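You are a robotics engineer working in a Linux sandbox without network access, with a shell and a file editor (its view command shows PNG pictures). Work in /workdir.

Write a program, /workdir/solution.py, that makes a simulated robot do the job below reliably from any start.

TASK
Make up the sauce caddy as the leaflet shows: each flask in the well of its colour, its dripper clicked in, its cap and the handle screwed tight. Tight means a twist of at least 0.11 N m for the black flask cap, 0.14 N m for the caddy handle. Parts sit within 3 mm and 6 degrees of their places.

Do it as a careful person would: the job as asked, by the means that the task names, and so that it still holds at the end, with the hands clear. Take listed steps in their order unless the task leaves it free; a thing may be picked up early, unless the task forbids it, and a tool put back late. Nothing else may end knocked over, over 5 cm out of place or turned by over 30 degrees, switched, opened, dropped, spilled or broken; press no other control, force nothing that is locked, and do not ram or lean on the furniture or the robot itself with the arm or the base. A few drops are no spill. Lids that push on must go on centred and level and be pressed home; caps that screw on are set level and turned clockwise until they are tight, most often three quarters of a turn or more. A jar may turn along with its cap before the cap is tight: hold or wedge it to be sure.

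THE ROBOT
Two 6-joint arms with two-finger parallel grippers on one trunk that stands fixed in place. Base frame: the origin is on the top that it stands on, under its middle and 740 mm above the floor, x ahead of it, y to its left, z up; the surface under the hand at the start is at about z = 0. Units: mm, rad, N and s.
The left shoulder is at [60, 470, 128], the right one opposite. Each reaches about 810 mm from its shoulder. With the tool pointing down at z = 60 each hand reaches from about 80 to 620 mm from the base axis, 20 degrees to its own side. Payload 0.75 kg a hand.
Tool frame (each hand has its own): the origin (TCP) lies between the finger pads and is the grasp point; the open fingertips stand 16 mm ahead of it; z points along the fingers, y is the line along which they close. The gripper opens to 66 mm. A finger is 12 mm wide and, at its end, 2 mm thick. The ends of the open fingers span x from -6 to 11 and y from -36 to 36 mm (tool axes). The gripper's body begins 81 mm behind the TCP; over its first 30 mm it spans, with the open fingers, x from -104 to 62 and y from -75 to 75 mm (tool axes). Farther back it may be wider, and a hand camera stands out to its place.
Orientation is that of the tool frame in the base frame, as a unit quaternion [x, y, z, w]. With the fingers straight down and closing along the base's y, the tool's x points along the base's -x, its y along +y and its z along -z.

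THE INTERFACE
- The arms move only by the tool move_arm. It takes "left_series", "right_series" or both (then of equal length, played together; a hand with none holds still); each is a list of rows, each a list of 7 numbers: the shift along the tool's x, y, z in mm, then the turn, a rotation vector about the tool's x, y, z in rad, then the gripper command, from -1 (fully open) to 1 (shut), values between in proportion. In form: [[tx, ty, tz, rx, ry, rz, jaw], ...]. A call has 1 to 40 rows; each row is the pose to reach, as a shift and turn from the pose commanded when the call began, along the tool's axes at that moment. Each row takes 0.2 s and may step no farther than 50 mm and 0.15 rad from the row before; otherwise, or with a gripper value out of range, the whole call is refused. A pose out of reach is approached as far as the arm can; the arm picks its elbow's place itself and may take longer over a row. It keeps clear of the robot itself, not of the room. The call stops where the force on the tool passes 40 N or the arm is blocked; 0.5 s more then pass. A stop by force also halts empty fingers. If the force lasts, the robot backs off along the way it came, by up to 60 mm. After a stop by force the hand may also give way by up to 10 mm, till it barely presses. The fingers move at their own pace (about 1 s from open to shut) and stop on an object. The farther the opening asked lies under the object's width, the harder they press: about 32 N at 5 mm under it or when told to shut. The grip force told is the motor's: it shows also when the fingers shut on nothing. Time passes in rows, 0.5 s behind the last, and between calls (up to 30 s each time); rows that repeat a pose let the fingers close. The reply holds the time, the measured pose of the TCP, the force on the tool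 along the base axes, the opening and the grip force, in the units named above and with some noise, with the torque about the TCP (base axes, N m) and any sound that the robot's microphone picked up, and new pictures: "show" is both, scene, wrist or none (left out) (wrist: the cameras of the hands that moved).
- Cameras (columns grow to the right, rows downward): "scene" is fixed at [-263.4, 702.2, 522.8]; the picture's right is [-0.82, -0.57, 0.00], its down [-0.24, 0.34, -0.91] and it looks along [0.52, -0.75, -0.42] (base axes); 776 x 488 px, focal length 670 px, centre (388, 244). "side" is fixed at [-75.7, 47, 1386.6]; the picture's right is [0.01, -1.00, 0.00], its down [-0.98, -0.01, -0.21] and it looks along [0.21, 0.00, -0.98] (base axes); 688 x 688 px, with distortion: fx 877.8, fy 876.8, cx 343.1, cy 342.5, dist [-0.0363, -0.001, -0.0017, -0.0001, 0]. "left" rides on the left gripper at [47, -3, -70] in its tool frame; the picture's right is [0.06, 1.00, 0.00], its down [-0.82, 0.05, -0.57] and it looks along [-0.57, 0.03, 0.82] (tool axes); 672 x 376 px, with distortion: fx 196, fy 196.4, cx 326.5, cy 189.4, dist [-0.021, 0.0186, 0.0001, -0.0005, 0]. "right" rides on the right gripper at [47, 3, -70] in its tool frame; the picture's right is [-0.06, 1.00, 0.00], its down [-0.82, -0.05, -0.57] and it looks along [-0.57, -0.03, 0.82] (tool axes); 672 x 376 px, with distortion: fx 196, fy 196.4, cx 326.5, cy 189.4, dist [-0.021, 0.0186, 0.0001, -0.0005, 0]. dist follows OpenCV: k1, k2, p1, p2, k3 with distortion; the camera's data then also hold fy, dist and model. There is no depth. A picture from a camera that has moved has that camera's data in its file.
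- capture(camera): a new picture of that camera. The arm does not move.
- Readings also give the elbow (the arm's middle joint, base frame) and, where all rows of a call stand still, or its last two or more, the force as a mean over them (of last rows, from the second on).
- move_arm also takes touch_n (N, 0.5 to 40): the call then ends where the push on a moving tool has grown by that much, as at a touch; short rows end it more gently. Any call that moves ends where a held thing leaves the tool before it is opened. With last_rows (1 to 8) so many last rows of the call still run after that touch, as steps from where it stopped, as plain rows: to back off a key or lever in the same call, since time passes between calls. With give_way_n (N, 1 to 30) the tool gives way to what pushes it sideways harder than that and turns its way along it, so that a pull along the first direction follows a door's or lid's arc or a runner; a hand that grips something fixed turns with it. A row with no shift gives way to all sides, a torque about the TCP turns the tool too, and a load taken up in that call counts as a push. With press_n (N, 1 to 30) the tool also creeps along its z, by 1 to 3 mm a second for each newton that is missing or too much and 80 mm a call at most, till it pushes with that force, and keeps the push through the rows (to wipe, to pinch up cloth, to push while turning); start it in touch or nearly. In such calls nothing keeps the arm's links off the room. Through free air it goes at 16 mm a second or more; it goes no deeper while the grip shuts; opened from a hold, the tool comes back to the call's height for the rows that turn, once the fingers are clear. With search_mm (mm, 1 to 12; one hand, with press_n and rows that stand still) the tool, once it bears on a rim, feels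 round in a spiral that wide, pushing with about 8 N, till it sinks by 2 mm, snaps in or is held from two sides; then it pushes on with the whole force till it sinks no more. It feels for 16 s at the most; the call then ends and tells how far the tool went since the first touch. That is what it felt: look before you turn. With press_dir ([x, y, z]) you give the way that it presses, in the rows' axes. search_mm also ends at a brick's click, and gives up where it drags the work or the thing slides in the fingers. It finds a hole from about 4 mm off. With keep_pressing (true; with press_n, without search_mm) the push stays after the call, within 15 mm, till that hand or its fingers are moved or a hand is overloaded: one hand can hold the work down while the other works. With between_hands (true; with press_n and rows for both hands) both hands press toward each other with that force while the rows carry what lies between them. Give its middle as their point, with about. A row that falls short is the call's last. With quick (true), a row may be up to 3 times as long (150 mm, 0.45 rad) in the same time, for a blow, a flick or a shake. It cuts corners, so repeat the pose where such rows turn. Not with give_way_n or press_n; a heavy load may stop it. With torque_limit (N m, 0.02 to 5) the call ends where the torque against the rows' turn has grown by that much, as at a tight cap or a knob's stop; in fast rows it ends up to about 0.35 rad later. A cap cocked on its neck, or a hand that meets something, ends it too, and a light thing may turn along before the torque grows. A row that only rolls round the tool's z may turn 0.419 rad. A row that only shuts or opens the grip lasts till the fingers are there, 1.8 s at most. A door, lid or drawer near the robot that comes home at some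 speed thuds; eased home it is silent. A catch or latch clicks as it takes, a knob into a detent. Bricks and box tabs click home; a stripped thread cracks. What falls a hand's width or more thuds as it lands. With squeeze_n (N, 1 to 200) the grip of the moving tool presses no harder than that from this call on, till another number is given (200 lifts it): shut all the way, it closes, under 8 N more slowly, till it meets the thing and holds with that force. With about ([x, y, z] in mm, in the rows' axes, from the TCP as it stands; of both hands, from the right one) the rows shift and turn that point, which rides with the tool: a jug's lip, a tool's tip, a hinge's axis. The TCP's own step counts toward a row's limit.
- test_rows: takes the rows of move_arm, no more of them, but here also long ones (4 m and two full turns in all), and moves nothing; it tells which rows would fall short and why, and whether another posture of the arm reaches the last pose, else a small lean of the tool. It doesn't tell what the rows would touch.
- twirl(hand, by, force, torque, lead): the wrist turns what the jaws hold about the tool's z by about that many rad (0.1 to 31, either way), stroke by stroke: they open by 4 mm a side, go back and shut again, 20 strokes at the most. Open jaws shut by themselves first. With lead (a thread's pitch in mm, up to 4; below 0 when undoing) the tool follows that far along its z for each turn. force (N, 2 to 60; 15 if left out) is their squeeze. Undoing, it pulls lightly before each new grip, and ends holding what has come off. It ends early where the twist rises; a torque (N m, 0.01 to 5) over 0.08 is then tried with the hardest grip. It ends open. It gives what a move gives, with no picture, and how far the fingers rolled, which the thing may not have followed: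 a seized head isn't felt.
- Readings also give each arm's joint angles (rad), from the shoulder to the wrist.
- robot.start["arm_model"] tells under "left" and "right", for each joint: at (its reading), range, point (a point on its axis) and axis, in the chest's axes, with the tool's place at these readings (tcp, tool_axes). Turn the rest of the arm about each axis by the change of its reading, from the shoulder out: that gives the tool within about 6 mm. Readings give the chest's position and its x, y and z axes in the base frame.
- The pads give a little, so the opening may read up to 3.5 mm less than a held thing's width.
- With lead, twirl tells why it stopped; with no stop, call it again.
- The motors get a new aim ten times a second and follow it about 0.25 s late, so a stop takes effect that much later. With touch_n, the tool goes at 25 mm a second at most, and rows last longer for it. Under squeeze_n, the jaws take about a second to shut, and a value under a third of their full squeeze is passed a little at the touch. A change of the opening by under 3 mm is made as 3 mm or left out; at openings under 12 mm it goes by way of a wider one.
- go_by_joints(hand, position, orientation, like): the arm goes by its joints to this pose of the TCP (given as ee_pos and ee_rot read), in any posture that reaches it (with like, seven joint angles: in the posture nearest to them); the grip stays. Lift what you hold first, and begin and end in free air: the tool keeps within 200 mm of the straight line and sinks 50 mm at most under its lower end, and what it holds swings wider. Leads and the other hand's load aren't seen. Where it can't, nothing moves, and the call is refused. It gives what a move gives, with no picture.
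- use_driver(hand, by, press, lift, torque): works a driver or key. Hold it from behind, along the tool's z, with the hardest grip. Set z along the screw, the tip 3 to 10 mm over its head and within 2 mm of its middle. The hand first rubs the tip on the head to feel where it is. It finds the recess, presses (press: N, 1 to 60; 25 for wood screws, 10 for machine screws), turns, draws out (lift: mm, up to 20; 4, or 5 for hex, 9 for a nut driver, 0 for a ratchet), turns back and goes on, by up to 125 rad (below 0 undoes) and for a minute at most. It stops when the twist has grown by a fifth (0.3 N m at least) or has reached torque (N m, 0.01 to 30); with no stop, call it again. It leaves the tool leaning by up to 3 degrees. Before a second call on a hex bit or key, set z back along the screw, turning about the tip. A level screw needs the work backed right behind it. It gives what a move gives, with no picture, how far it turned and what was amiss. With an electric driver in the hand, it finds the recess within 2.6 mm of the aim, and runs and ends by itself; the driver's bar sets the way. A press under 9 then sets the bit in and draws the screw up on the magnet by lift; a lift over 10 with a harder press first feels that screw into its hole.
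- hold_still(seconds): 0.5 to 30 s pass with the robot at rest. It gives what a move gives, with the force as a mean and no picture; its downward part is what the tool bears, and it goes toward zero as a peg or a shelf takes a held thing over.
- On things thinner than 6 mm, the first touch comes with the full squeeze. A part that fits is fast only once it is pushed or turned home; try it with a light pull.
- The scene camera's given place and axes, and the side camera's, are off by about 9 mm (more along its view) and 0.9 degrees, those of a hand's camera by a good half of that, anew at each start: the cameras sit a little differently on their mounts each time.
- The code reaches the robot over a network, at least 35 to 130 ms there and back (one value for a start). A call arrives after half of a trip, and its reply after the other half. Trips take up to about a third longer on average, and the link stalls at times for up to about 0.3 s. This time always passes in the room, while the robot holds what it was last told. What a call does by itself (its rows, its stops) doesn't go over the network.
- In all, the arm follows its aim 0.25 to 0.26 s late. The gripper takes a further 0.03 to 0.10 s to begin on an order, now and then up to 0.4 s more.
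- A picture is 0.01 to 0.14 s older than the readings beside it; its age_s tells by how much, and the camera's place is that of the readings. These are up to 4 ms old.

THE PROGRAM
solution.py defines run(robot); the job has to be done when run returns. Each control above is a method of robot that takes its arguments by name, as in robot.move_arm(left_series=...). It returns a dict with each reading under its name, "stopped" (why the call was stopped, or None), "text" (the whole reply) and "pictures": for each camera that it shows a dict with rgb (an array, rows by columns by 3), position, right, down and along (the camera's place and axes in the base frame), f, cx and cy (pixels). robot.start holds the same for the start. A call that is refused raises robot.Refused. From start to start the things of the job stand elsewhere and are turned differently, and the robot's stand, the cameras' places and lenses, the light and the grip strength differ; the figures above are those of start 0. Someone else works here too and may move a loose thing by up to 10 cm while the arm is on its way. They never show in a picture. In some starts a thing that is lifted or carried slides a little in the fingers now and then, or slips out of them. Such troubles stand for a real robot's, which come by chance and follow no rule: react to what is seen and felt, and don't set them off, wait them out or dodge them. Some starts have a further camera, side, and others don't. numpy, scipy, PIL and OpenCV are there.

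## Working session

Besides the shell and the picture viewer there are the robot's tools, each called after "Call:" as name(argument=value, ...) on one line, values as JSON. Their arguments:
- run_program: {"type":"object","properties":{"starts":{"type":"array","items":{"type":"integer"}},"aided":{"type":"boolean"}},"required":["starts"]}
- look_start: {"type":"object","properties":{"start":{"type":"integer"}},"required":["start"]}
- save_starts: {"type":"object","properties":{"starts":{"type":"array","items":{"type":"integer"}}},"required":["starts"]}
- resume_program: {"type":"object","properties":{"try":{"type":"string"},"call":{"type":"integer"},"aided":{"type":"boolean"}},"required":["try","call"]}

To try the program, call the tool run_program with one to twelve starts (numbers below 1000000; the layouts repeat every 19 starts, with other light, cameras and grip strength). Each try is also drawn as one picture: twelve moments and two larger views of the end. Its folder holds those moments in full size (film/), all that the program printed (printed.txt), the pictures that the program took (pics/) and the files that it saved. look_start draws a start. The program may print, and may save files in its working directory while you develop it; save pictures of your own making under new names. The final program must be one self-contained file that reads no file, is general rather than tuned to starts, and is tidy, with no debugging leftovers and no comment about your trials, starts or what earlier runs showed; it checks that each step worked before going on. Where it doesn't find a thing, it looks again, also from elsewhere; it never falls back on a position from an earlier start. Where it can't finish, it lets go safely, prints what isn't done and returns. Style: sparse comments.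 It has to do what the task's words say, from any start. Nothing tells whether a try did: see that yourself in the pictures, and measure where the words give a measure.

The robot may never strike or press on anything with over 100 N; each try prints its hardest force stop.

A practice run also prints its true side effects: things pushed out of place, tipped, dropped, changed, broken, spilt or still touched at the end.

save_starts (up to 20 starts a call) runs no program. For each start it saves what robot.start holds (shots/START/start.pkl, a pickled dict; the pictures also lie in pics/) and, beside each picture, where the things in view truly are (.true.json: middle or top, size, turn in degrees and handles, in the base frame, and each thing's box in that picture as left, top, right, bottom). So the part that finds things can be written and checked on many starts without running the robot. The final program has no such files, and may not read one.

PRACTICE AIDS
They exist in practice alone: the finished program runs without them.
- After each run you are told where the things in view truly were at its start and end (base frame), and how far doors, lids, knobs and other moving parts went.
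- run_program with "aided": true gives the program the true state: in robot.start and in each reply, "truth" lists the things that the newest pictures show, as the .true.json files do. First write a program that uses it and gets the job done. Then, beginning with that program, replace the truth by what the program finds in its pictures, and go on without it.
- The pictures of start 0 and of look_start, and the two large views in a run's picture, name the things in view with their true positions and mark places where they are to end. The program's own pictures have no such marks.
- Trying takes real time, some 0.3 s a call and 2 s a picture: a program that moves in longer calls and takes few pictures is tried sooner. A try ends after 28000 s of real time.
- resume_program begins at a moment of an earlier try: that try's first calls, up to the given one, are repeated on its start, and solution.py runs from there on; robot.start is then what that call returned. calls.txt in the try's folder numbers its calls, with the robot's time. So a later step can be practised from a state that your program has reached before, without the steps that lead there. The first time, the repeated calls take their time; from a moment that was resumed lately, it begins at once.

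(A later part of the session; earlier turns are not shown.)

Call:
run_program(starts=[0], aided=true)

```text
start 0: the program ran to its end; ended at 42 s after 27 calls; force stops 0; side effects: none; picture: runs/004_start0/film.png
truly, at the start (base frame, mm): sauce caddy middle [281.0, 52.0, 20.0], turned -85.0 degrees; red sauce flask middle [242.0, 180.0, 62.0], turned 144.0 degrees; yellow sauce flask middle [357.0, 323.0, 62.0], turned -52.0 degrees; green sauce flask middle [122.0, 262.0, 62.0], turned -52.0 degrees; brown sauce flask middle [172.0, 355.0, 62.0], turned -129.0 degrees; white dripper middle [295.0, -119.0, 34.0], turned -92.0 degrees; black flask cap middle [139.0, -217.0, 16.0], turned 78.0 degrees; white dripper middle [294.0, -161.0, 34.0], turned -92.0 degrees; black flask cap middle [470.0, -184.0, 16.0], turned 75.0 degrees; white dripper middle [293.0, -203.0, 34.0], turned -92.0 degrees; black flask cap middle [382.0, -308.0, 16.0], turned 177.0 degrees; white dripper middle [292.0, -245.0, 34.0], turned -92.0 degrees; black flask cap middle [218.0, -293.0, 16.0], turned -160.0 degrees; caddy handle middle [140.0, -72.0, 10.0], turned 1.0 degrees; dripper holder middle [293.0, -203.0, 15.0], turned -92.0 degrees; leaflet middle [598.0, 141.0, 133.0], turned -86.0 degrees
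truly, at the end (base frame, mm): sauce caddy middle [281.0, 52.0, 20.0], turned -85.0 degrees; red sauce flask middle [242.0, 180.0, 62.0], turned 144.0 degrees; yellow sauce flask middle [357.0, 323.0, 62.0], turned -52.0 degrees; green sauce flask middle [122.0, 262.0, 62.0], turned -52.0 degrees; brown sauce flask middle [172.0, 355.0, 62.0], turned -129.0 degrees; white dripper middle [295.0, -119.0, 34.0], turned -92.0 degrees; black flask cap middle [139.0, -217.0, 16.0], turned 78.0 degrees; white dripper middle [294.0, -161.0, 34.0], turned -92.0 degrees; black flask cap middle [470.0, -184.0, 16.0], turned 75.0 degrees; white dripper middle [293.0, -203.0, 34.0], turned -92.0 degrees; black flask cap middle [382.0, -308.0, 16.0], turned 177.0 degrees; white dripper middle [292.0, -245.0, 34.0], turned -92.0 degrees; black flask cap middle [218.0, -293.0, 16.0], turned -160.0 degrees; caddy handle middle [140.0, -72.0, 10.0], turned 1.0 degrees; dripper holder middle [293.0, -203.0, 15.0], turned -92.0 degrees; leaflet middle [598.0, 141.0, 133.0], turned -86.0 degrees
cmd [242. 180. 150.] err [-1.7 -0.4 -2.3] rot [ 0.47  0.33 -0.62] F [0.4, -0.3, 2.9] T [0.08, 0.07, -0.08] w 65.9 0.1 q [1.014, -0.014, 0.0, 1.861, 0.0, 1.307, 0.375] None
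mv left t 20.8 cmd [242. 180. 220.] err [ -1.5  -0.1 -12.4] rot [ 1.8   1.1  -0.62] F [1.0, 0.5, -3.7] T [-0.06, -0.04, -0.06] w 65.9 0.0 q [1.014, -0.031, 0.0, 1.677, 0.0, 1.534, 0.375] None
mv left t 23.0 cmd [300. 350. 240.] err [ 0.9 -1.8 -4.8] rot [ 0.46  0.69 -0.46] F [4.5, -4.1, 1.9] T [-0.06, -0.08, 0.04] w 65.9 0.0 q [0.468, -0.284, 0.0, 1.848, 0.0, 1.593, 0.461] None
mv right t 25.0 cmd [ 320. -200.  180.] err [-1.  -6.6 -7.8] rot [-1.15  1.15  0.11] F [-4.3, -5.0, -2.7] T [-0.06, 0.09, 0.03] w 65.9 0.1 q [0.794, 0.068, 0.0, 1.674, 0.0, 1.429, 0.792] None
mv right t 26.5 cmd [ 300. -160.  100.] err [ 1.  -0.9 -3.7] rot [-0.46  0.46  0.  ] F [0.5, -0.3, 2.9] T [-0.01, 0.08, 0.05] w 65.9 0.1 q [0.909, 0.197, 0.0, 1.766, 0.002, 1.19, 0.906] None
mv right t 27.5 cmd [ 295. -160.   75.] err [ 1.5 -2.2 -3.5] rot [-0.57  0.46  0.  ] F [1.2, 0.0, 3.0] T [-0.03, 0.08, 0.0] w 65.9 0.1 q [0.915, 0.22, 0.0, 1.824, 0.002, 1.112, 0.915] None
mv right t 30.3 cmd [ 295. -160.  100.] err [-2.6  0.2 -8.7] rot [-1.32  0.75  0.06] F [3.7, 5.4, -0.9] T [-0.12, 0.04, -0.02] w 65.9 0.0 q [0.888, -0.058, 0.0, 2.206, 0.159, 0.508, -0.281] None
mv right t 32.9 cmd [ 240. -160.   90.] err [ 0.6 -6.2 -6.3] rot [-1.02  0.23  0.07] F [0.2, -5.3, 1.3] T [0.0, 0.02, 0.08] w 65.9 0.1 q [1.442, 0.077, 0.0, 2.21, -0.965, 1.018, 2.037] None
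mv right t 35.0 cmd [ 218. -293.  100.] err [-0.7  0.9 -3.6] rot [-0.69  0.23  0.23] F [3.2, 4.6, -0.1] T [0.06, -0.12, -0.05] w 65.9 0.0 q [0.852, -0.284, 0.0, 2.328, -0.005, 1.112, 0.848] None
mv right t 36.2 cmd [ 218. -293.   65.] err [-1.7 -0.2  0.2] rot [-0.23 -0.11  0.34] F [-0.9, 1.4, 2.1] T [-0.09, 0.04, -0.04] w 65.9 0.0 q [0.85, -0.234, 0.0, 2.402, -0.005, 0.977, 0.846] None
mv right t 38.8 cmd [ 190. -140.  140.] err [-0.8 -7.1 -7. ] rot [-1.15  0.39 -0.77] F [-1.2, -6.4, -1.8] T [0.1, 0.01, -0.09] w 65.9 0.0 q [1.192, 0.026, 0.0, 1.862, -0.002, 1.276, 0.159] None
mv right t 40.2 cmd [ 170. -100.   80.] err [-0.1 -6.3 -6.7] rot [-1.28  0.27 -0.55] F [-1.5, -5.3, 0.4] T [-0.1, -0.04, -0.06] w 65.9 0.2 q [1.279, 0.199, 0.0, 1.847, -0.003, 1.119, -0.108] None
mv right t 42.2 cmd [290.   0. 150.] err [-3.3  0.9 -9.4] rot [-1.48  0.73  0.67] F [-6.2, -10.9, -3.3] T [0.08, 0.02, 0.11] w 65.9 0.0 q [1.122, 0.648, 0.0, 0.892, 0.0, 1.63, 0.061] None
real 36.858890771865845
```

```bash
cd /workdir; ls runs/004_start0 runs/004_start0/pics; cut -c1-700 runs/004_start0/printed.txt | head -90; cat runs/004_start0/calls.txt | head
```

```text
runs/004_start0:
calls.txt
film
film.png
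log.pkl
pics
printed.txt
solution.py

runs/004_start0/pics:
000_left.json
000_left.png
000_right.json
000_right.png
000_scene.json
000_scene.png
000_side.json
000_side.png
003_left.json
003_left.png
004_left.json
004_left.png
005_left.json
005_left.png
007_left.json
007_left.png
008_left.json
008_left.png
009_left.json
009_left.png
011_left.json
011_left.png
013_left.json
013_left.png
014_left.json
014_left.png
016_left.json
016_left.png
017_left.json
017_left.png
018_left.json
018_left.png
019_right.json
019_right.png
021_right.json
021_right.png
022_right.json
022_right.png
023_right.json
023_right.png
025_right.json
025_right.png
026_right.json
026_right.png
027_right.json
027_right.png
029_right.json
029_right.png
030_right.json
030_right.png
031_right.json
031_right.png
033_side.json
033_side.png
034_scene.json
034_scene.png
{'truth': [{'name': 'sauce caddy', 'centre': [281.0, 52.0, 20.0], 'size': [148.0, 148.0, 40.0], 'yaw': -85.0, 'tilt': 0, 'foot_top_z': [0.0, 40.0]}, {'name': 'red sauce flask', 'centre': [242.0, 180.0, 62.0], 'size': [42.0, 42.0, 124.0], 'yaw': 144.0, 'tilt': 0, 'foot_top_z': [0.0, 124.0]}, {'name': 'yellow sauce flask', 'centre': [357.0, 323.0, 62.0], 'size': [42.0, 42.0, 124.0], 'yaw': -52.0, 'tilt': 0, 'foot_top_z': [0.0, 124.0]}, {'name': 'green sauce flask', 'centre': [122.0, 262.0, 62.0], 'size': [42.0, 42.0, 124.0], 'yaw': -52.0, 'tilt': 0, 'foot_top_z': [0.0, 124.0]}, {'name': 'brown sauce flask', 'centre': [172.0, 355.0, 62.0], 'size': [42.0, 42.0, 124.0], 'yaw': -129.0, 'tilt': 0, 
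gj right t 1.1 cmd [ 300. -330.  260.] err [ 1.1  2.6 -4.6] rot [-0.8   1.15  0.11] F [4.4, 4.1, 3.4] T [-0.01, 0.07, -0.04] w 65.9 0.1 q [0.536, -0.243, 0.0, 1.742, -0.002, 1.667, 0.532] None
t: 1.1
left_ee_pos: [345.9, 65.2, 220.7]
left_ee_rot: [0.004, 1.0, 0.009, -0.007]
left_force: [-1.6, 2.3, -1.8]
left_torque: [0.0, 0.03, 0.02]
left_width: 65.9
left_grasp_force: 0.0
left_joint angles: [0.955, 0.553, 0.0, 0.789, 0.002, 1.824, 0.948]
left_elbow: [179.8, 300.0, 351.8]
right_ee_pos: [301.1, -327.4, 255.4]
right_ee_rot: [-0.001, 1.0, -0.007, -0.01]
right_force: [4.4, 4.1, 3.4]
right_torque: [-0.01, 0.07, -0.04]
right_width: 65.9
right_grasp_force: 0.1
right_joint angles: [0.536, -0.243, 0.0, 1.742, -0.002, 1.667, 0.532]
right_elbow: [47.9, -477.1, 434.0]
chest position: [-0.1, 0.1, 128.0]
chest axes: [[1.0, 0.0, 0.0], [0.0, 1.0, 0.0], [0.0, 0.0, 1.0]]
gj left t 2.2 cmd [330. 100. 230.] err [  0.4  -3.2 -15.6] rot [1.49 1.15 0.11] F [5.9, -8.6, 2.8] T [0.06, 0.04, 0.08] w 65.9 0.0 q [0.942, 0.391, 0.0, 1.075, 0.002, 1.71, 0.944] None
taken dict_keys(['stopped', 'text', 'taken', 'truth', 'pictures'])
mv left t 3.4 cmd [300.  60. 200.] err [ 0.9  1.7 -5.7] rot [ 0.57  0.34 -0.23] F [-0.6, 1.2, 2.3] T [0.07, 0.04, -0.1] w 65.9 0.1 q [1.037, 0.421, 0.0, 1.094, 0.002, 1.639, 1.031] None
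mv left t 5.8 cmd [290.  55. 200.] err [ 0.7  2.2 -8.4] rot [1.31 0.65 0.71] F [-5.4, 8.3, -3.3] T [-0.13, -0.03, 0.06] w 65.9 0.1 q [1.061, 0.428, 0.0, 1.094, -0.002, 1.648, 0.201] None
mv left t 8.2 cmd [290.  55. 200.] err [ 1.8  0.8 -9.3] rot [1.01 0.4  0.51] F [2.0, -4.0, 2.2] T [0.09, 0.09, 0.05] w 65.9 0.1 q [1.061, 0.428, 0.0, 1.096, -0.002, 1.637, -0.675] None
mv left t 10.2 cmd [290.  55. 150.] err [ 0.9  2.  -6.9] rot [1.04 0.5  0.49] F [1.0, -2.0, 2.2] T [0.03, 0.08, 0.08] w 65.9 0.0 q [1.061, 0.429, 0.0, 1.251, -0.002, 1.48, -1.374] None
mv left t 12.6 cmd [290.  55. 110.] err [ 0.4  1.2 -5.4] rot [ 0.73  0.24 -0.16] F [0.6, -0.9, 1.3] T [0.05, 0.09, -0.09] w 65.9 0.2 q [1.065, 0.45, 0.0, 1.349, -0.002, 1.356, -0.51] None
mv left t 13.5 cmd [310.  52.  90.] err [-4.6  4.1 -8.9] rot [ 1.19  0.62 -0.38] F [-3.7, 7.2, -0.3] T [0.05, 0.09, -0.09] w 65.9 0.0 q [1.037, 0.503, 0.0, 1.342, -0.002, 1.319, -0.456] None
t: 13.5
left_ee_pos: [305.4, 56.1, 81.1]
left_ee_rot: [0.678, 0.735, 0.004, -0.011]
left_force: [-3.7, 7.2, -0.3]
left_torque: [0.05, 0.09, -0.09]
left_width: 65.9
left_grasp_force: 0.0
left_joint angles: [1.037, 0.503, 0.0, 1.342, -0.002, 1.319, -0.456]
left_elbow: [160.1, 301.0, 361.9]
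right_ee_pos: [300.8, -327.6, 254.9]
right_ee_rot: [-0.001, 1.0, -0.007, -0.01]
right_force: [4.7, 3.8, 4.3]
right_torque: [-0.01, 0.05, -0.11]
right_width: 65.9
right_grasp_force: 0.0
right_joint angles: [0.536, -0.243, 0.0, 1.744, -0.002, 1.665, 0.532]
right_elbow: [47.9, -477.1, 434.0]
left joints allow a turn about the tool's z of: [2.618, -3.491]
chest position: [-0.1, 0.1, 128.0]
chest axes: [[1.0, 0.0, 0.0], [0.0, 1.0, 0.0], [0.0, 0.0, 1.0]]
mv left t 15.5 cmd [290.  55. 220.] err [  1.4   0.7 -15.7] rot [ 2.28  1.09 -0.31] F [-1.4, 2.6, -2.6] T [-0.11, -0.03, -0.06] w 65.9 0.1 q [1.063, 0.454, 0.0, 1.011, -0.002, 1.721, 0.183] None
mv left t 17.3 cmd [242. 180. 220.] err [-0.2 -2.9 -9.2] rot [ 1.37  0.88 -0.72] F [3.4, -5.4, 2.3] T [0.01, 0.06, -0.06] w 65.9 0.0 q [1.016, -0.028, 0.0, 1.662, 0.0, 1.538, 0.374] None
mv left t 18.4 cmd [242. 180. 170.] err [-1.2 -0.5 -2.8] rot [ 0.47  0.33 -0.62] F [1.0, -0.9, 3.4] T [0.06, 0.09, -0.05] w 65.9 0.1 q [1.014, -0.028, 0.0, 1.808, 0.0, 1.374, 0.375] None
mv left t 19.4 cmd [242. 180. 150.] err [-1.7 -0.4 -2.3] rot [ 0.47  0.33 -0.62] F [0.4, -0.3, 2.9] T [0.08, 0.07, -0.08] w 65.9 0.1 q [1.014, -0.014, 0.0, 1.861, 0.0, 1.307, 0.375] None
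mv left t 20.8 cmd [242. 180. 220.] err [ -1.5  -0.1 -12.4] rot [ 1.8   1.1  -0.62] F [1.0, 0.5, -3.7] T [-0.06, -0.04, -0.06] w 65.9 0.0 q [1.014, -0.031, 0.0, 1.677, 0.0, 1.534, 0.375] None
mv left t 23.0 cmd [300. 350. 240.] err [ 0.9 -1.8 -4.8] rot [ 0.46  0.69 -0.46] F [4.5, -4.1, 1.9] T [-0.06, -0.08, 0.04] w 65.9 0.0 q [0.468, -0.284, 0.0, 1.848, 0.0, 1.593, 0.461] None
mv right t 25.0 cmd [ 320. -200.  180.] err [-1.  -6.6 -7.8] rot [-1.15  1.15  0.11] F [-4.3, -5.0, -2.7] T [-0.06, 0.09, 0.03] w 65.9 0.1 q [0.794, 0.068, 0.0, 1.674, 0.0, 1.429, 0.792] None
mv right t 26.5 cmd [ 300. -160.  100.] err [ 1.  -0.9 -3.7] rot [-0.46  0.46  0.  ] F [0.5, -0.3, 2.9] T [-0.01, 0.08, 0.05] w 65.9 0.1 q [0.909, 0.197, 0.0, 1.766, 0.002, 1.19, 0.906] None
mv right t 27.5 cmd [ 295. -160.   75.] err [ 1.5 -2.2 -3.5] rot [-0.57  0.46  0.  ] F [1.2, 0.0, 3.0] T [-0.03, 0.08, 0.0] w 65.9 0.1 q [0.915, 0.22, 0.0, 1.824, 0.002, 1.112, 0.915] None
mv right t 30.3 cmd [ 295. -160.  100.] err [-2.6  0.2 -8.7] rot [-1.32  0.75  0.06] F [3.7, 5.4, -0.9] T [-0.12, 0.04, -0.02] w 65.9 0.0 q [0.888, -0.058, 0.0, 2.206, 0.159, 0.508, -0.281] None
mv right t 32.9 cmd [ 240. -160.   90.] err [ 0.6 -6.2 -6.3] rot [-1.02  0.23  0.07] F [0.2, -5.3, 1.3] T [0.0, 0.02, 0.08] w 65.9 0.1 q [1.442, 0.077, 0.0, 2.21, -0.965, 1.018, 2.037] None
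mv right t 35.0 cmd [ 218. -293.  100.] err [-0.7  0.9 -3.6] rot [-0.69  0.23  0.23] F [3.2, 4.6, -0.1] T [0.06, -0.12, -0.05] w 65.9 0.0 q [0.852, -0.284, 0.0, 2.328, -0.005, 1.112, 0.848] None
mv right t 36.2 cmd [ 218. -293.   65.] err [-1.7 -0.2  0.2] rot [-0.23 -0.11  0.34] F [-0.9, 1.4, 2.1] T [-0.09, 0.04, -0.04] w 65.9 0.0 q [0.85, -0.234, 0.0, 2.402, -0.005, 0.977, 0.846] None
mv right t 38.8 cmd [ 190. -140.  140.] err [-0.8 -7.1 -7. ] rot [-1.15  0.39 -0.77] F [-1.2, -6.4, -1.8] T [0.1, 0.01, -0.09] w 65.9 0.0 q [1.192, 0.026, 0.0, 1.862, -0.002, 1.276, 0.159] None
mv right t 40.2 cmd [ 170. -100.   80.] err [-0.1 -6.3 -6.7] rot [-1.28  0.27 -0.55] F [-1.5, -5.3, 0.4] T [-0.1, -0.04, -0.06] w 65.9 0.2 q [1.279, 0.199, 0.0, 1.847, -0.003, 1.119, -0.108] None
mv right t 42.2 cmd [290.   0. 150.] err [-3.3  0.9 -9.4] rot [-1.48  0.73  0.67] F [-6.2, -10.9, -3.3] T [0.08, 0.02, 0.11] w 65.9 0.0 q [1.122, 0.648, 0.0, 0.892, 0.0, 1.63, 0.061] None
real 36.858890771865845
1 1.1 s go_by_joints
2 2.2 s go_by_joints
3 2.3 s capture
4 3.4 s move_arm
5 5.8 s move_arm
6 8.2 s move_arm
7 10.2 s move_arm
8 12.6 s move_arm
9 13.5 s move_arm
10 15.5 s move_arm
```

View /workdir/runs/004_start0/film.png

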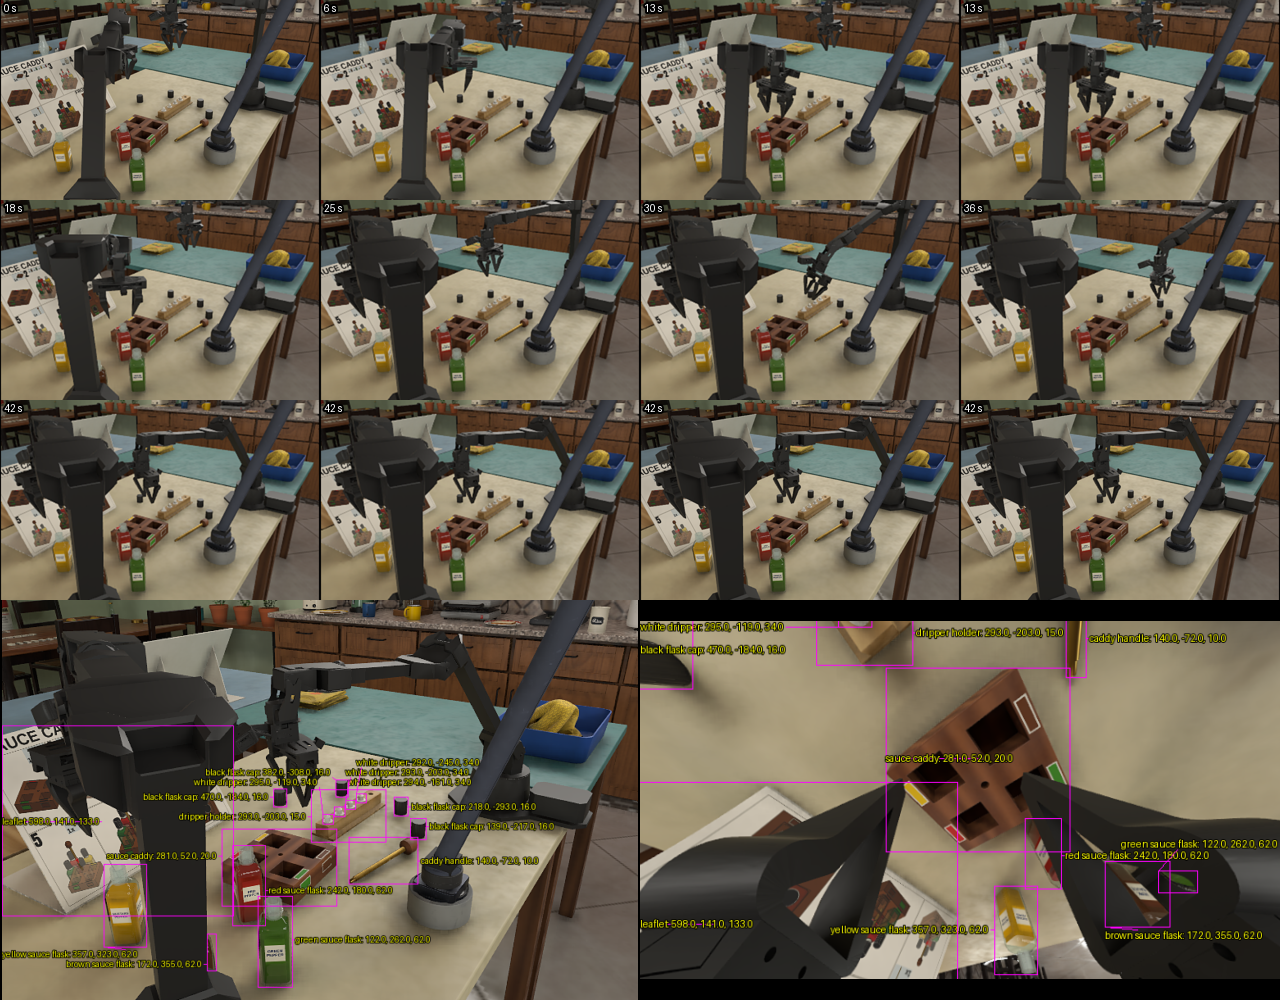

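```bash
cd /workdir; cat > mont.py <<'E'
import sys,cv2,numpy as np,os
def mont(files,cols,sc,out,crop=None):
    ims=[]
    for f in files:
        im=cv2.imread(f)
        if crop: im=im[crop[1]:crop[3],crop[0]:crop[2]]
        im=cv2.resize(im,None,fx=sc,fy=sc,interpolation=cv2.INTER_CUBIC if sc>1 else cv2.INTER_AREA)
        cv2.putText(im,os.path.basename(f)[:-4],(4,16),0,0.55,(0,255,255),1)
        ims.append(im)
    H=max(i.shape[0] for i in ims);W=max(i.shape[1] for i in ims)
    ims=[cv2.copyMakeBorder(i,0,H-i.shape[0]+2,0,W-i.shape[1]+2,0) for i in ims]
    while len(ims)%cols: ims.append(ims[0]*0)
    cv2.imwrite(out,np.vstack([np.hstack(ims[i:i+cols]) for i in range(0,len(ims),cols)]))
if __name__=='__main__':
    a=sys.argv[1:]; crop=None
    if a[0].startswith('c='): crop=list(map(int,a.pop(0)[2:].split(',')))
    mont(a[3:],int(a[1]),float(a[2]),a[0],crop)
E
python mont.py v/a.png 3 1 runs/004_start0/pics/0{04,05,07,08,09,11,14,16,17}_left.png;  python mont.py v/b.png 3 1 runs/004_start0/pics/0{19,21,22,23,25,26,27,29,30}_right.png
```

```text
(no output)
```

View /workdir/v/a.png

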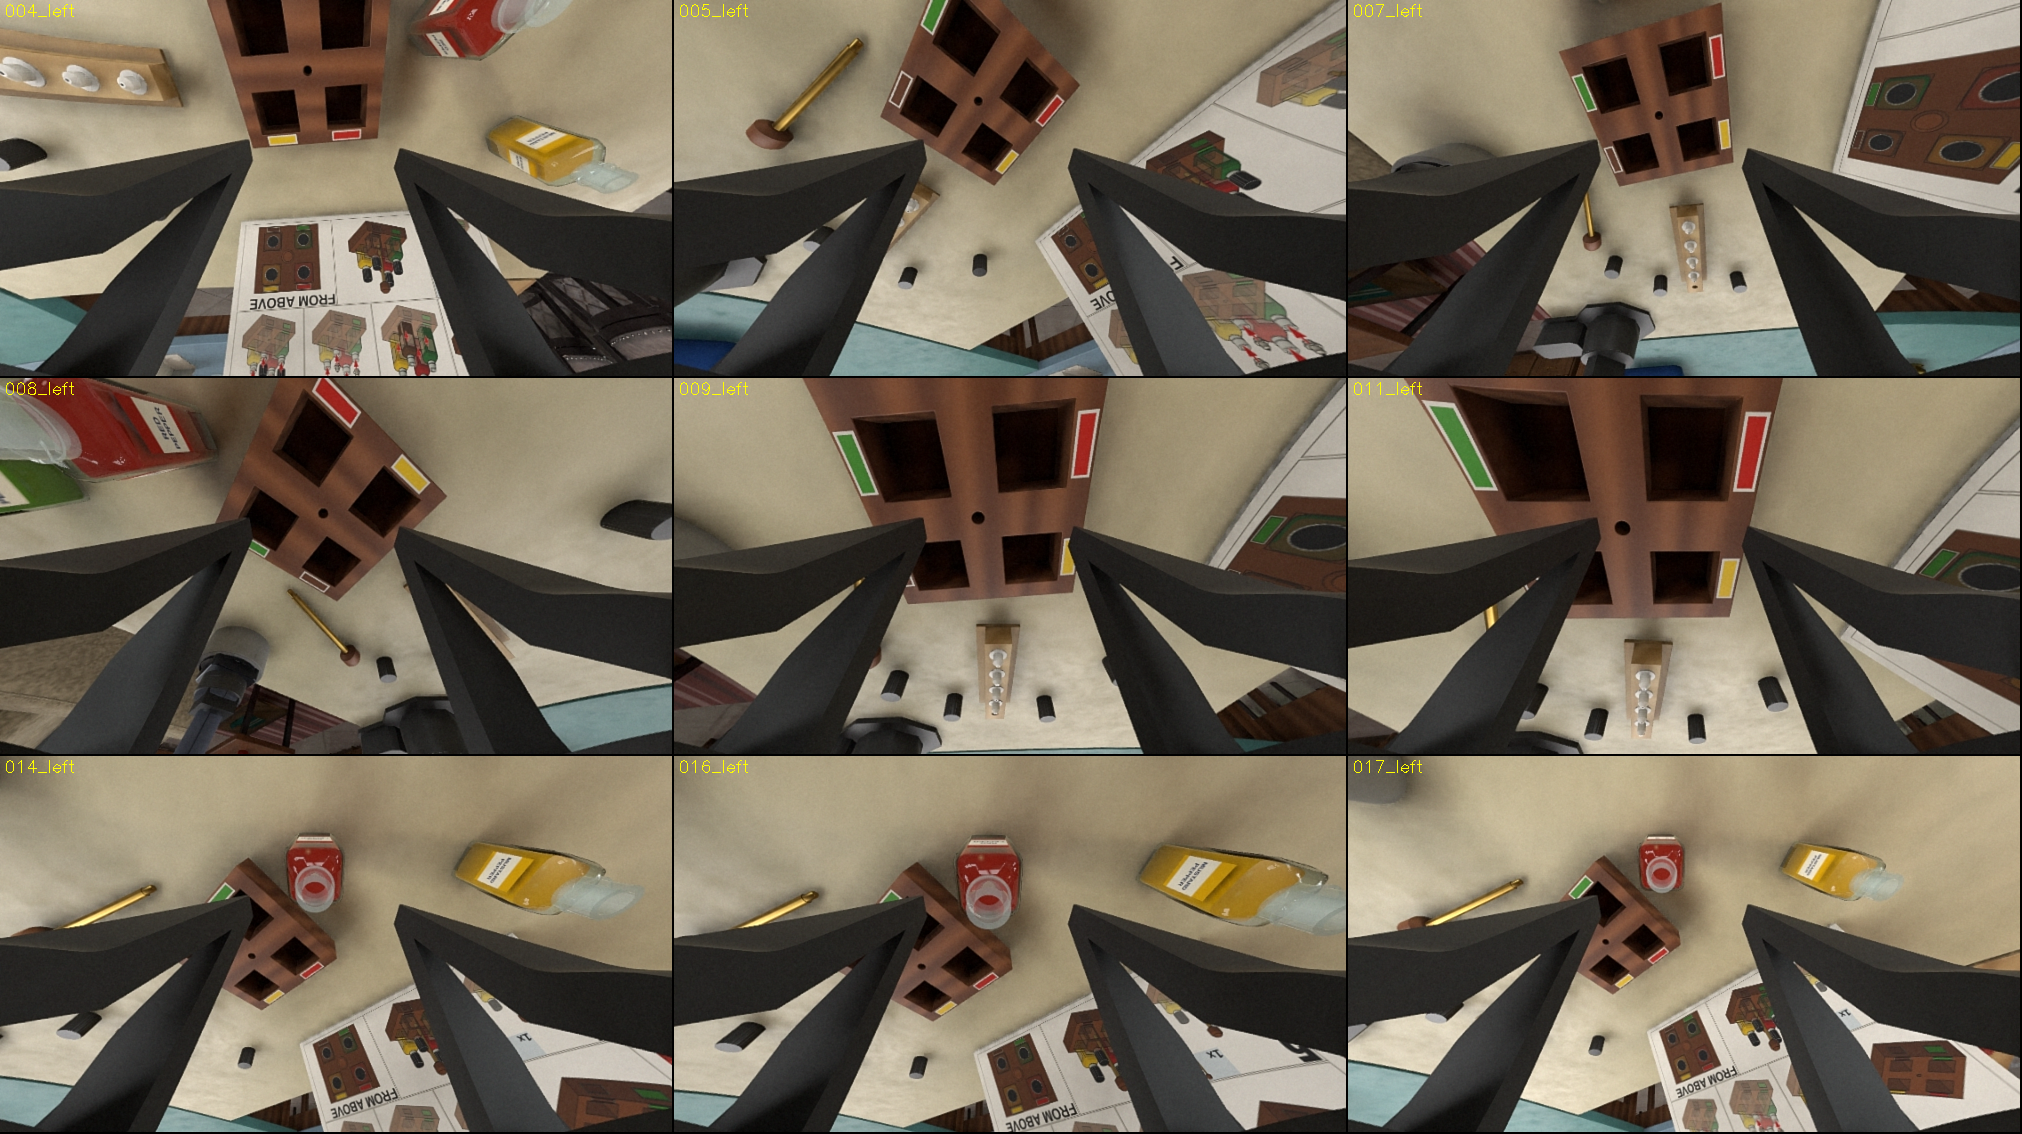

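View /workdir/v/b.png

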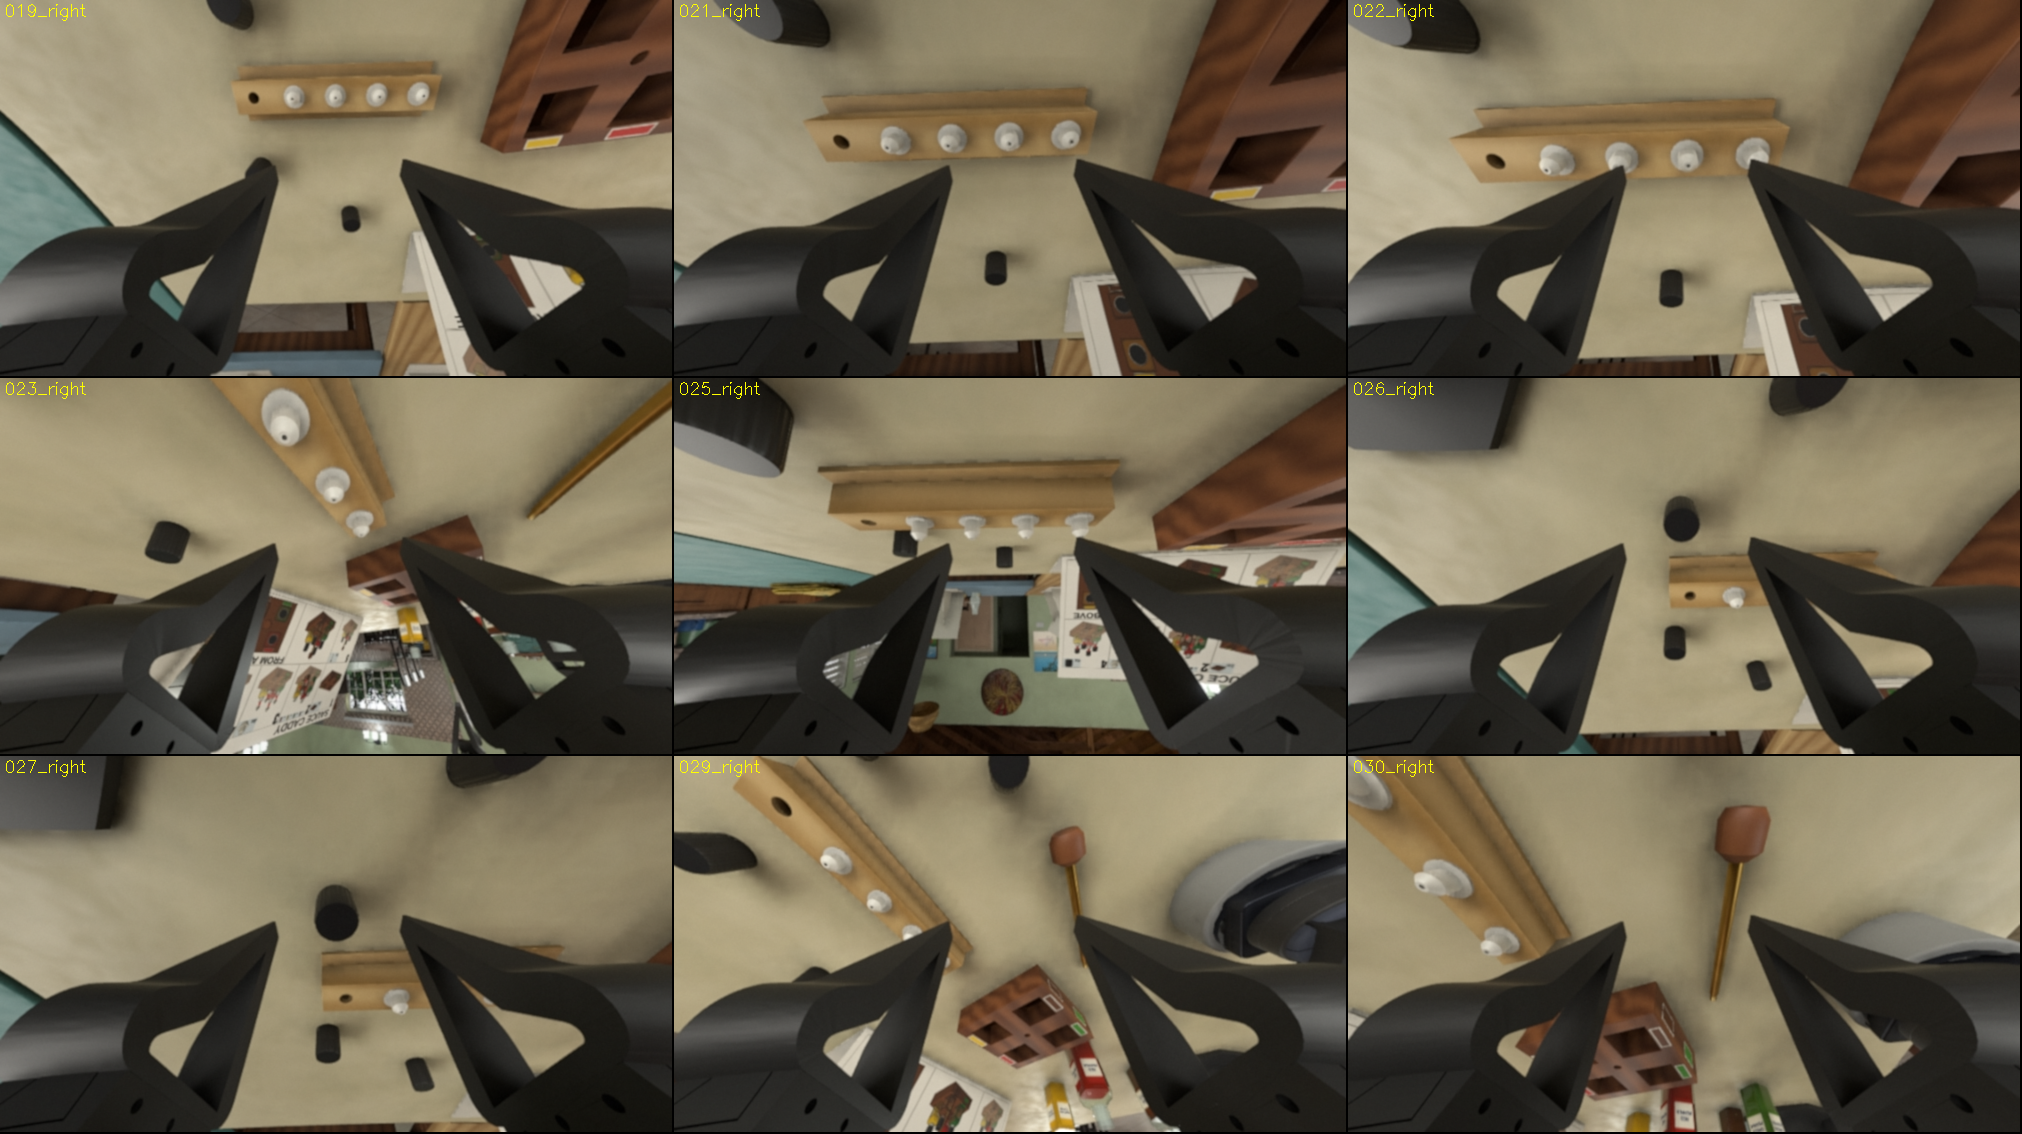

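```bash
cd /workdir; python - <<'E'
import cv2,numpy as np
P='runs/004_start0/pics/'
def c(f,x0,y0,x1,y1,s): return cv2.resize(cv2.imread(f)[y0:y1,x0:x1],None,fx=s,fy=s,interpolation=cv2.INTER_CUBIC)
a=c(P+'016_left.png',250,60,380,190,5); b=c(P+'016_left.png',455,70,672,200,5)
d=c(P+'023_right.png',240,0,400,170,4); e=c(P+'025_right.png',210,110,440,180,4)
f=c(P+'005_left.png',60,20,210,160,4)
W=np.zeros((1400,1900,3),np.uint8)
def put(i,x,y): W[y:y+i.shape[0],x:x+i.shape[1]]=i
put(a,0,0);put(b,660,0);put(d,0,660);put(e,650,660);put(f[:440],650,950)
cv2.imwrite('v/a.png',W)
W=np.zeros((1400,1900,3),np.uint8)
put(c('shots/14/pics/000_scene.png',280,280,560,488,4),0,0)
put(c('shots/9/pics/000_scene.png',300,400,540,470,5),0,850)
put(c('shots/17/pics/000_scene.png',490,270,680,450,4),1130,0)
cv2.imwrite('v/b.png',W)
E
```

```text
(no output)
```

View /workdir/v/a.png

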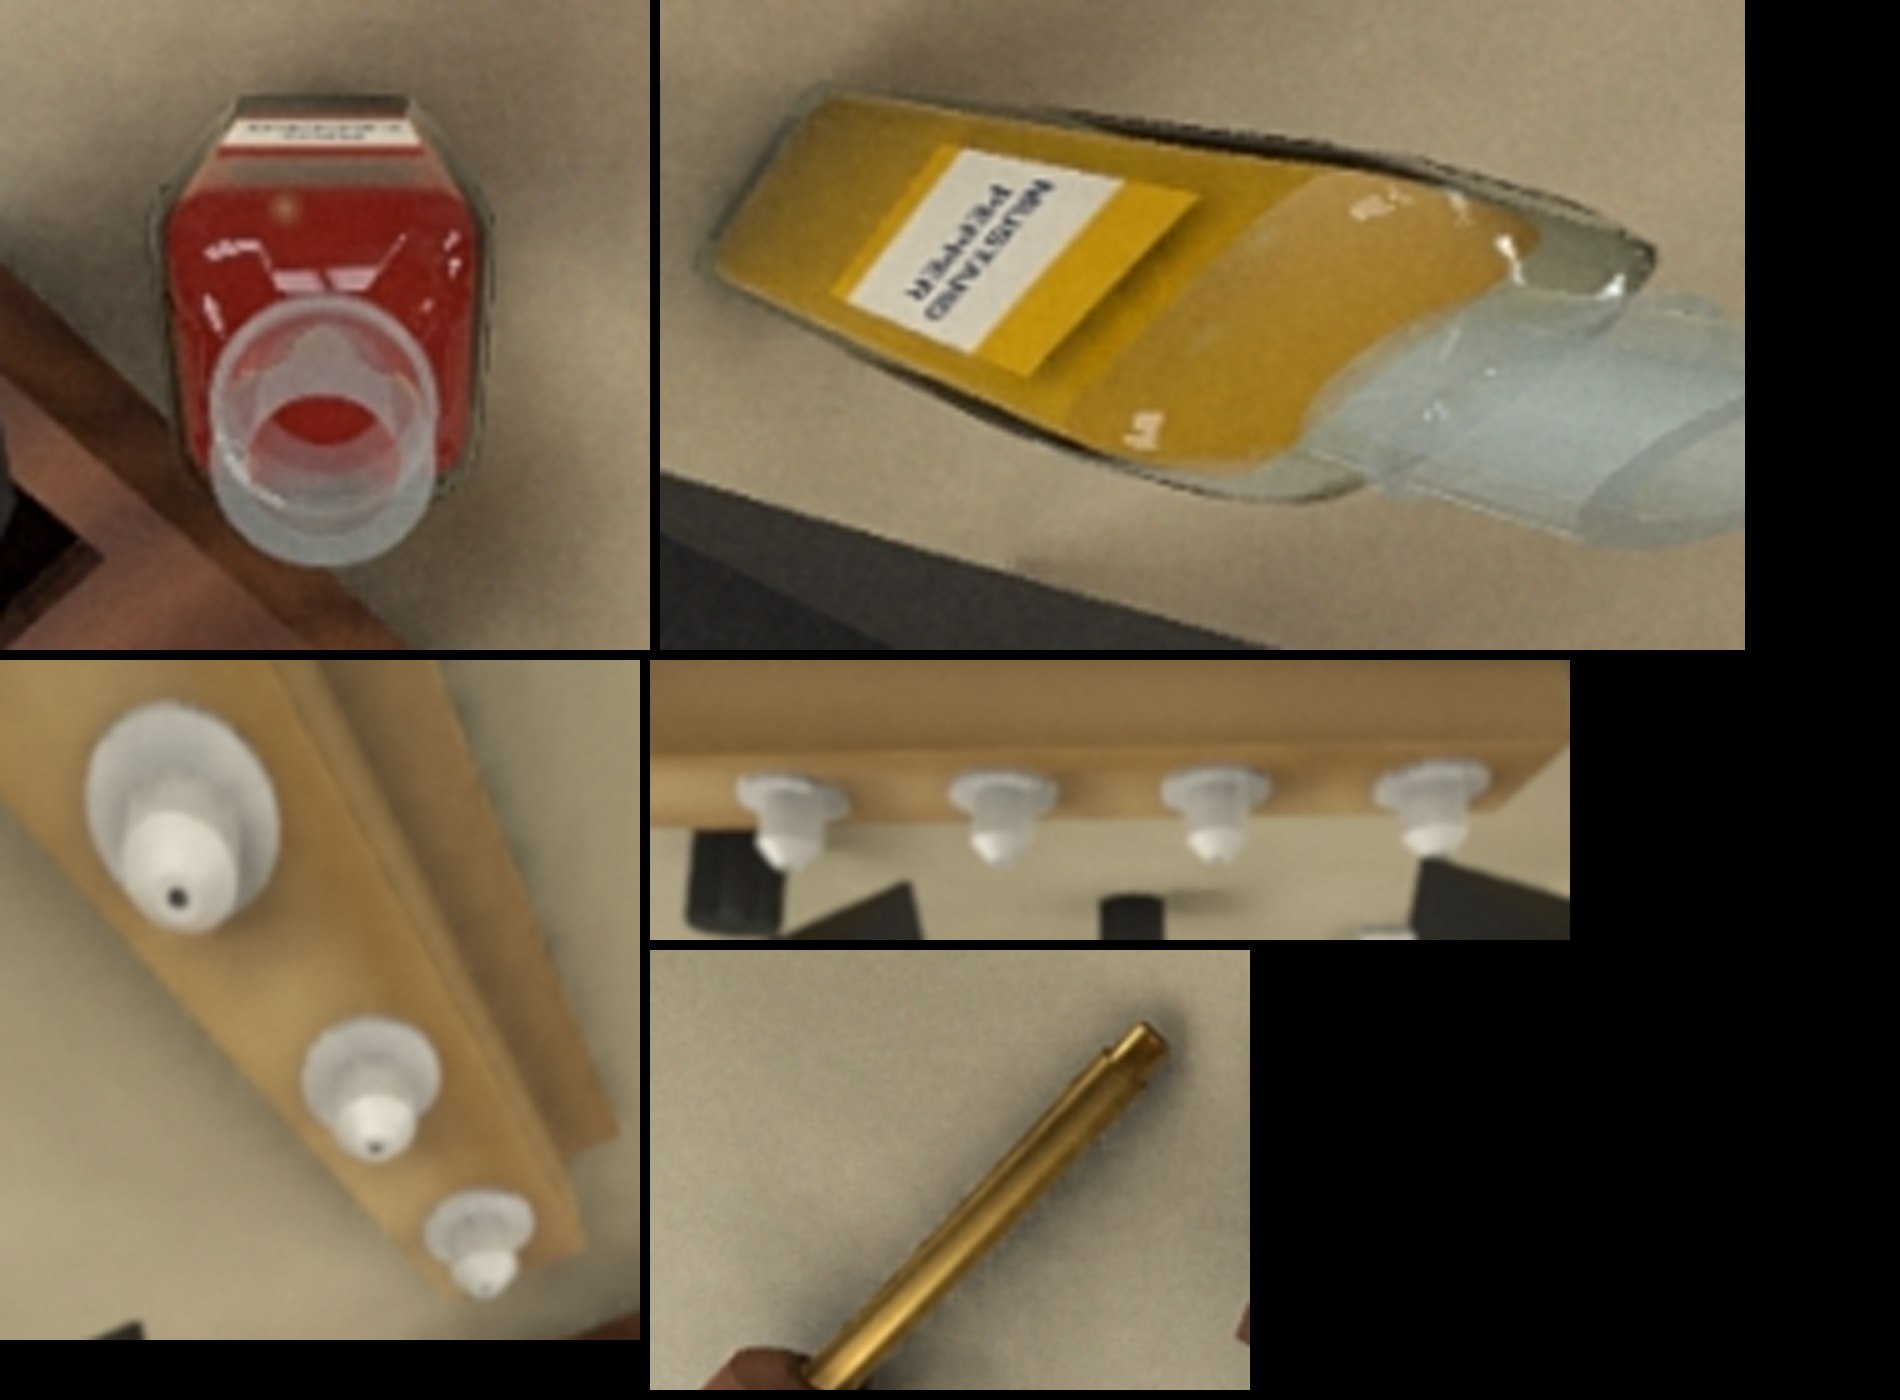

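View /workdir/v/b.png

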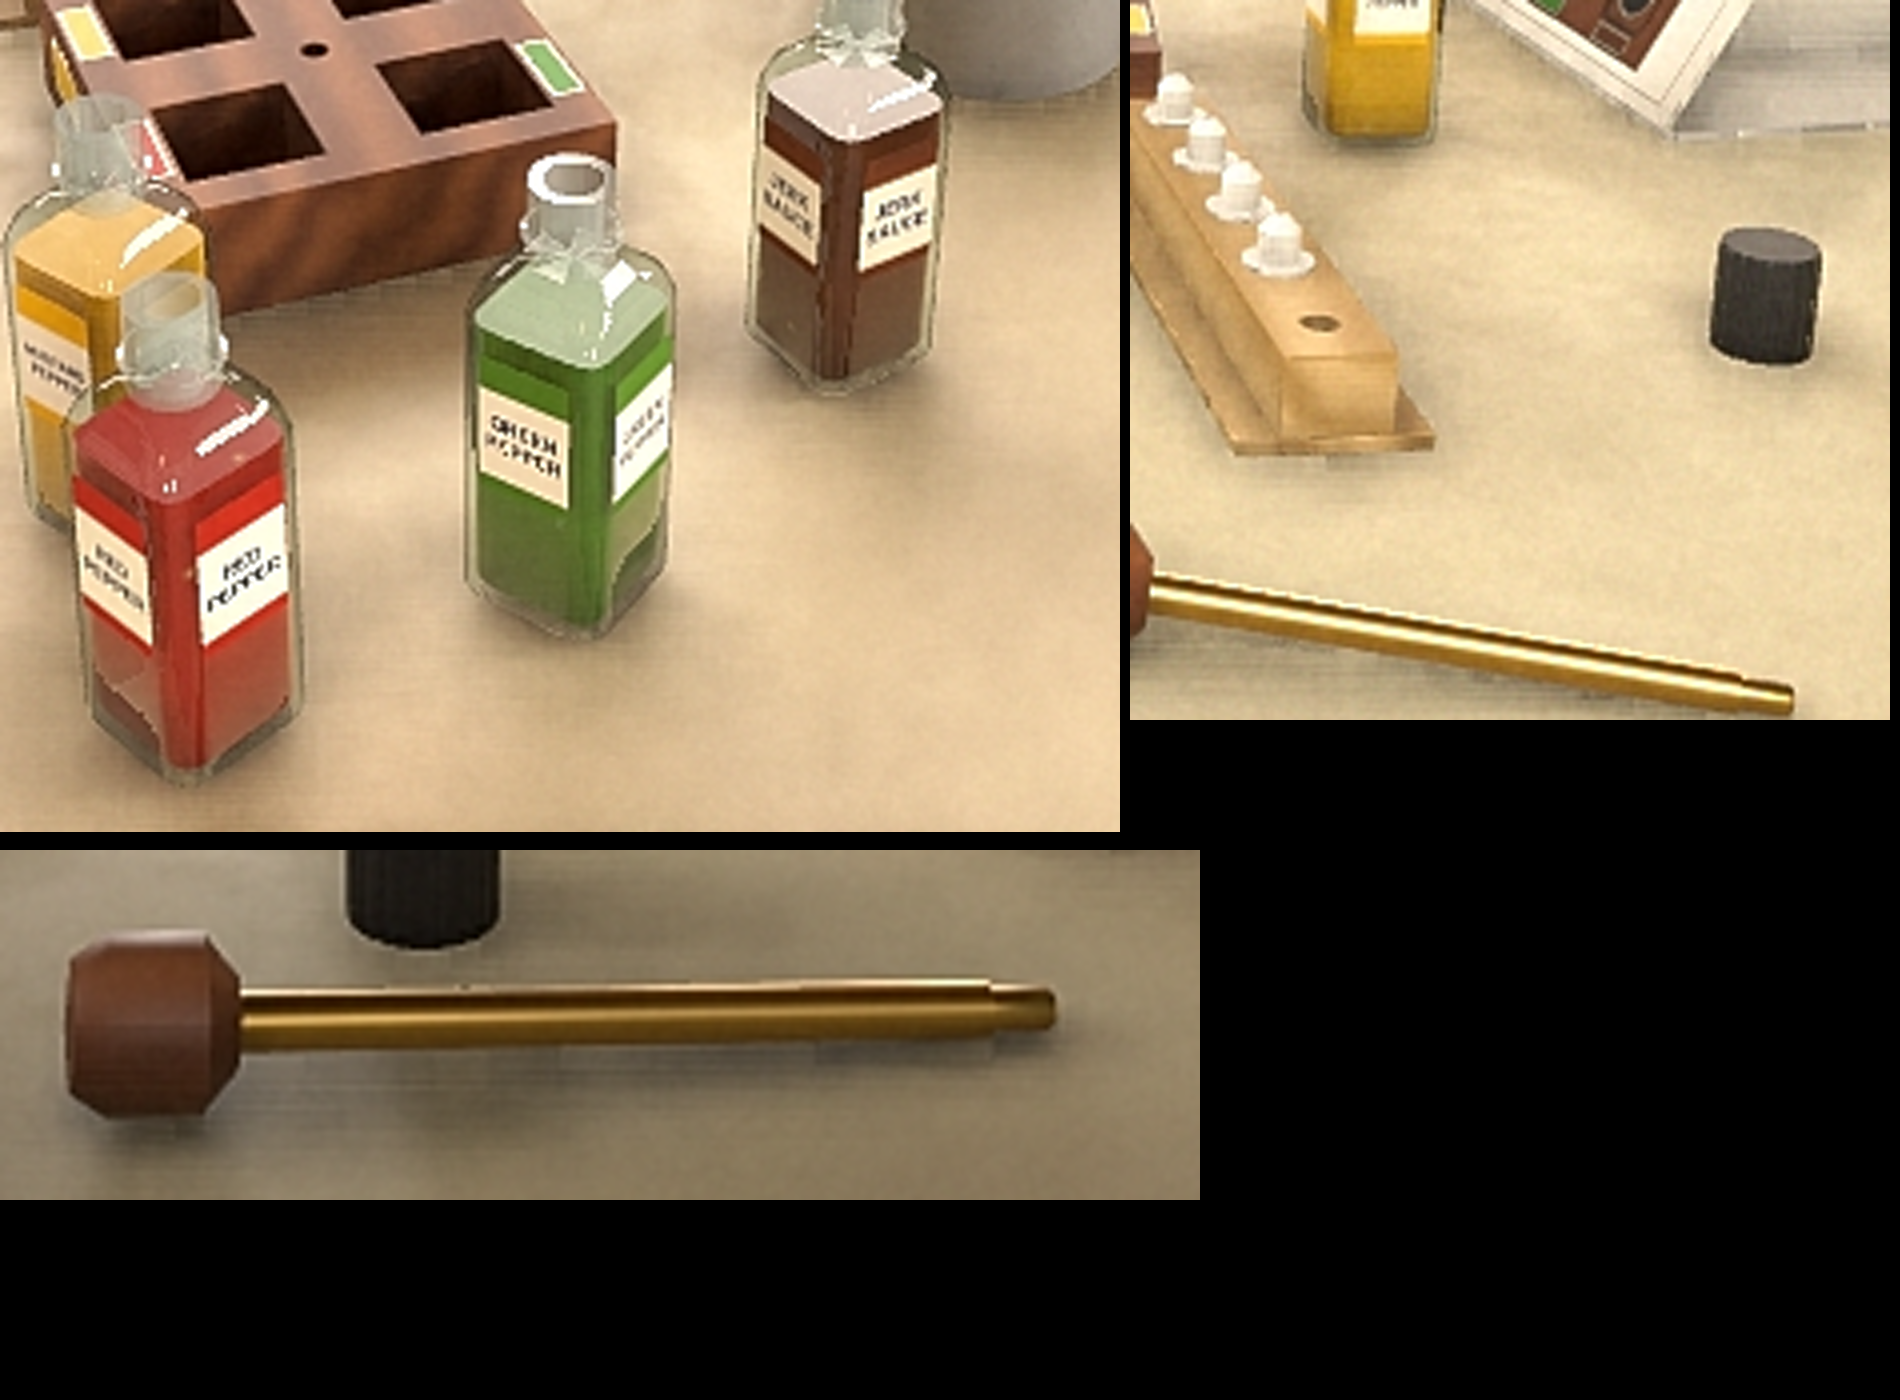

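```bash
cd /workdir; cat > t_rect.py <<'E'
import pickle,cv2,numpy as np
from scipy.spatial.transform import Rotation as Ro
np.set_printoptions(precision=2,suppress=True,linewidth=200)
log=pickle.load(open('runs/004_start0/log.pkl','rb'))
pics=[(l,c,p) for l in log for c,p in l[2].get('pictures',{}).items() if c=='left']
l,c,p=pics[4]
K=np.array([[p['f'],0,p['cx']],[0,p['fy'],p['cy']],[0,0,1]]);D=np.array(p['dist'])
cv2.imwrite('v/a.png',cv2.resize(p['rgb'][0:200,190:410,::-1],None,fx=6,fy=6,interpolation=cv2.INTER_CUBIC))
print(l[2]['t'])
E
python t_rect.py
```

```text
8.2
```

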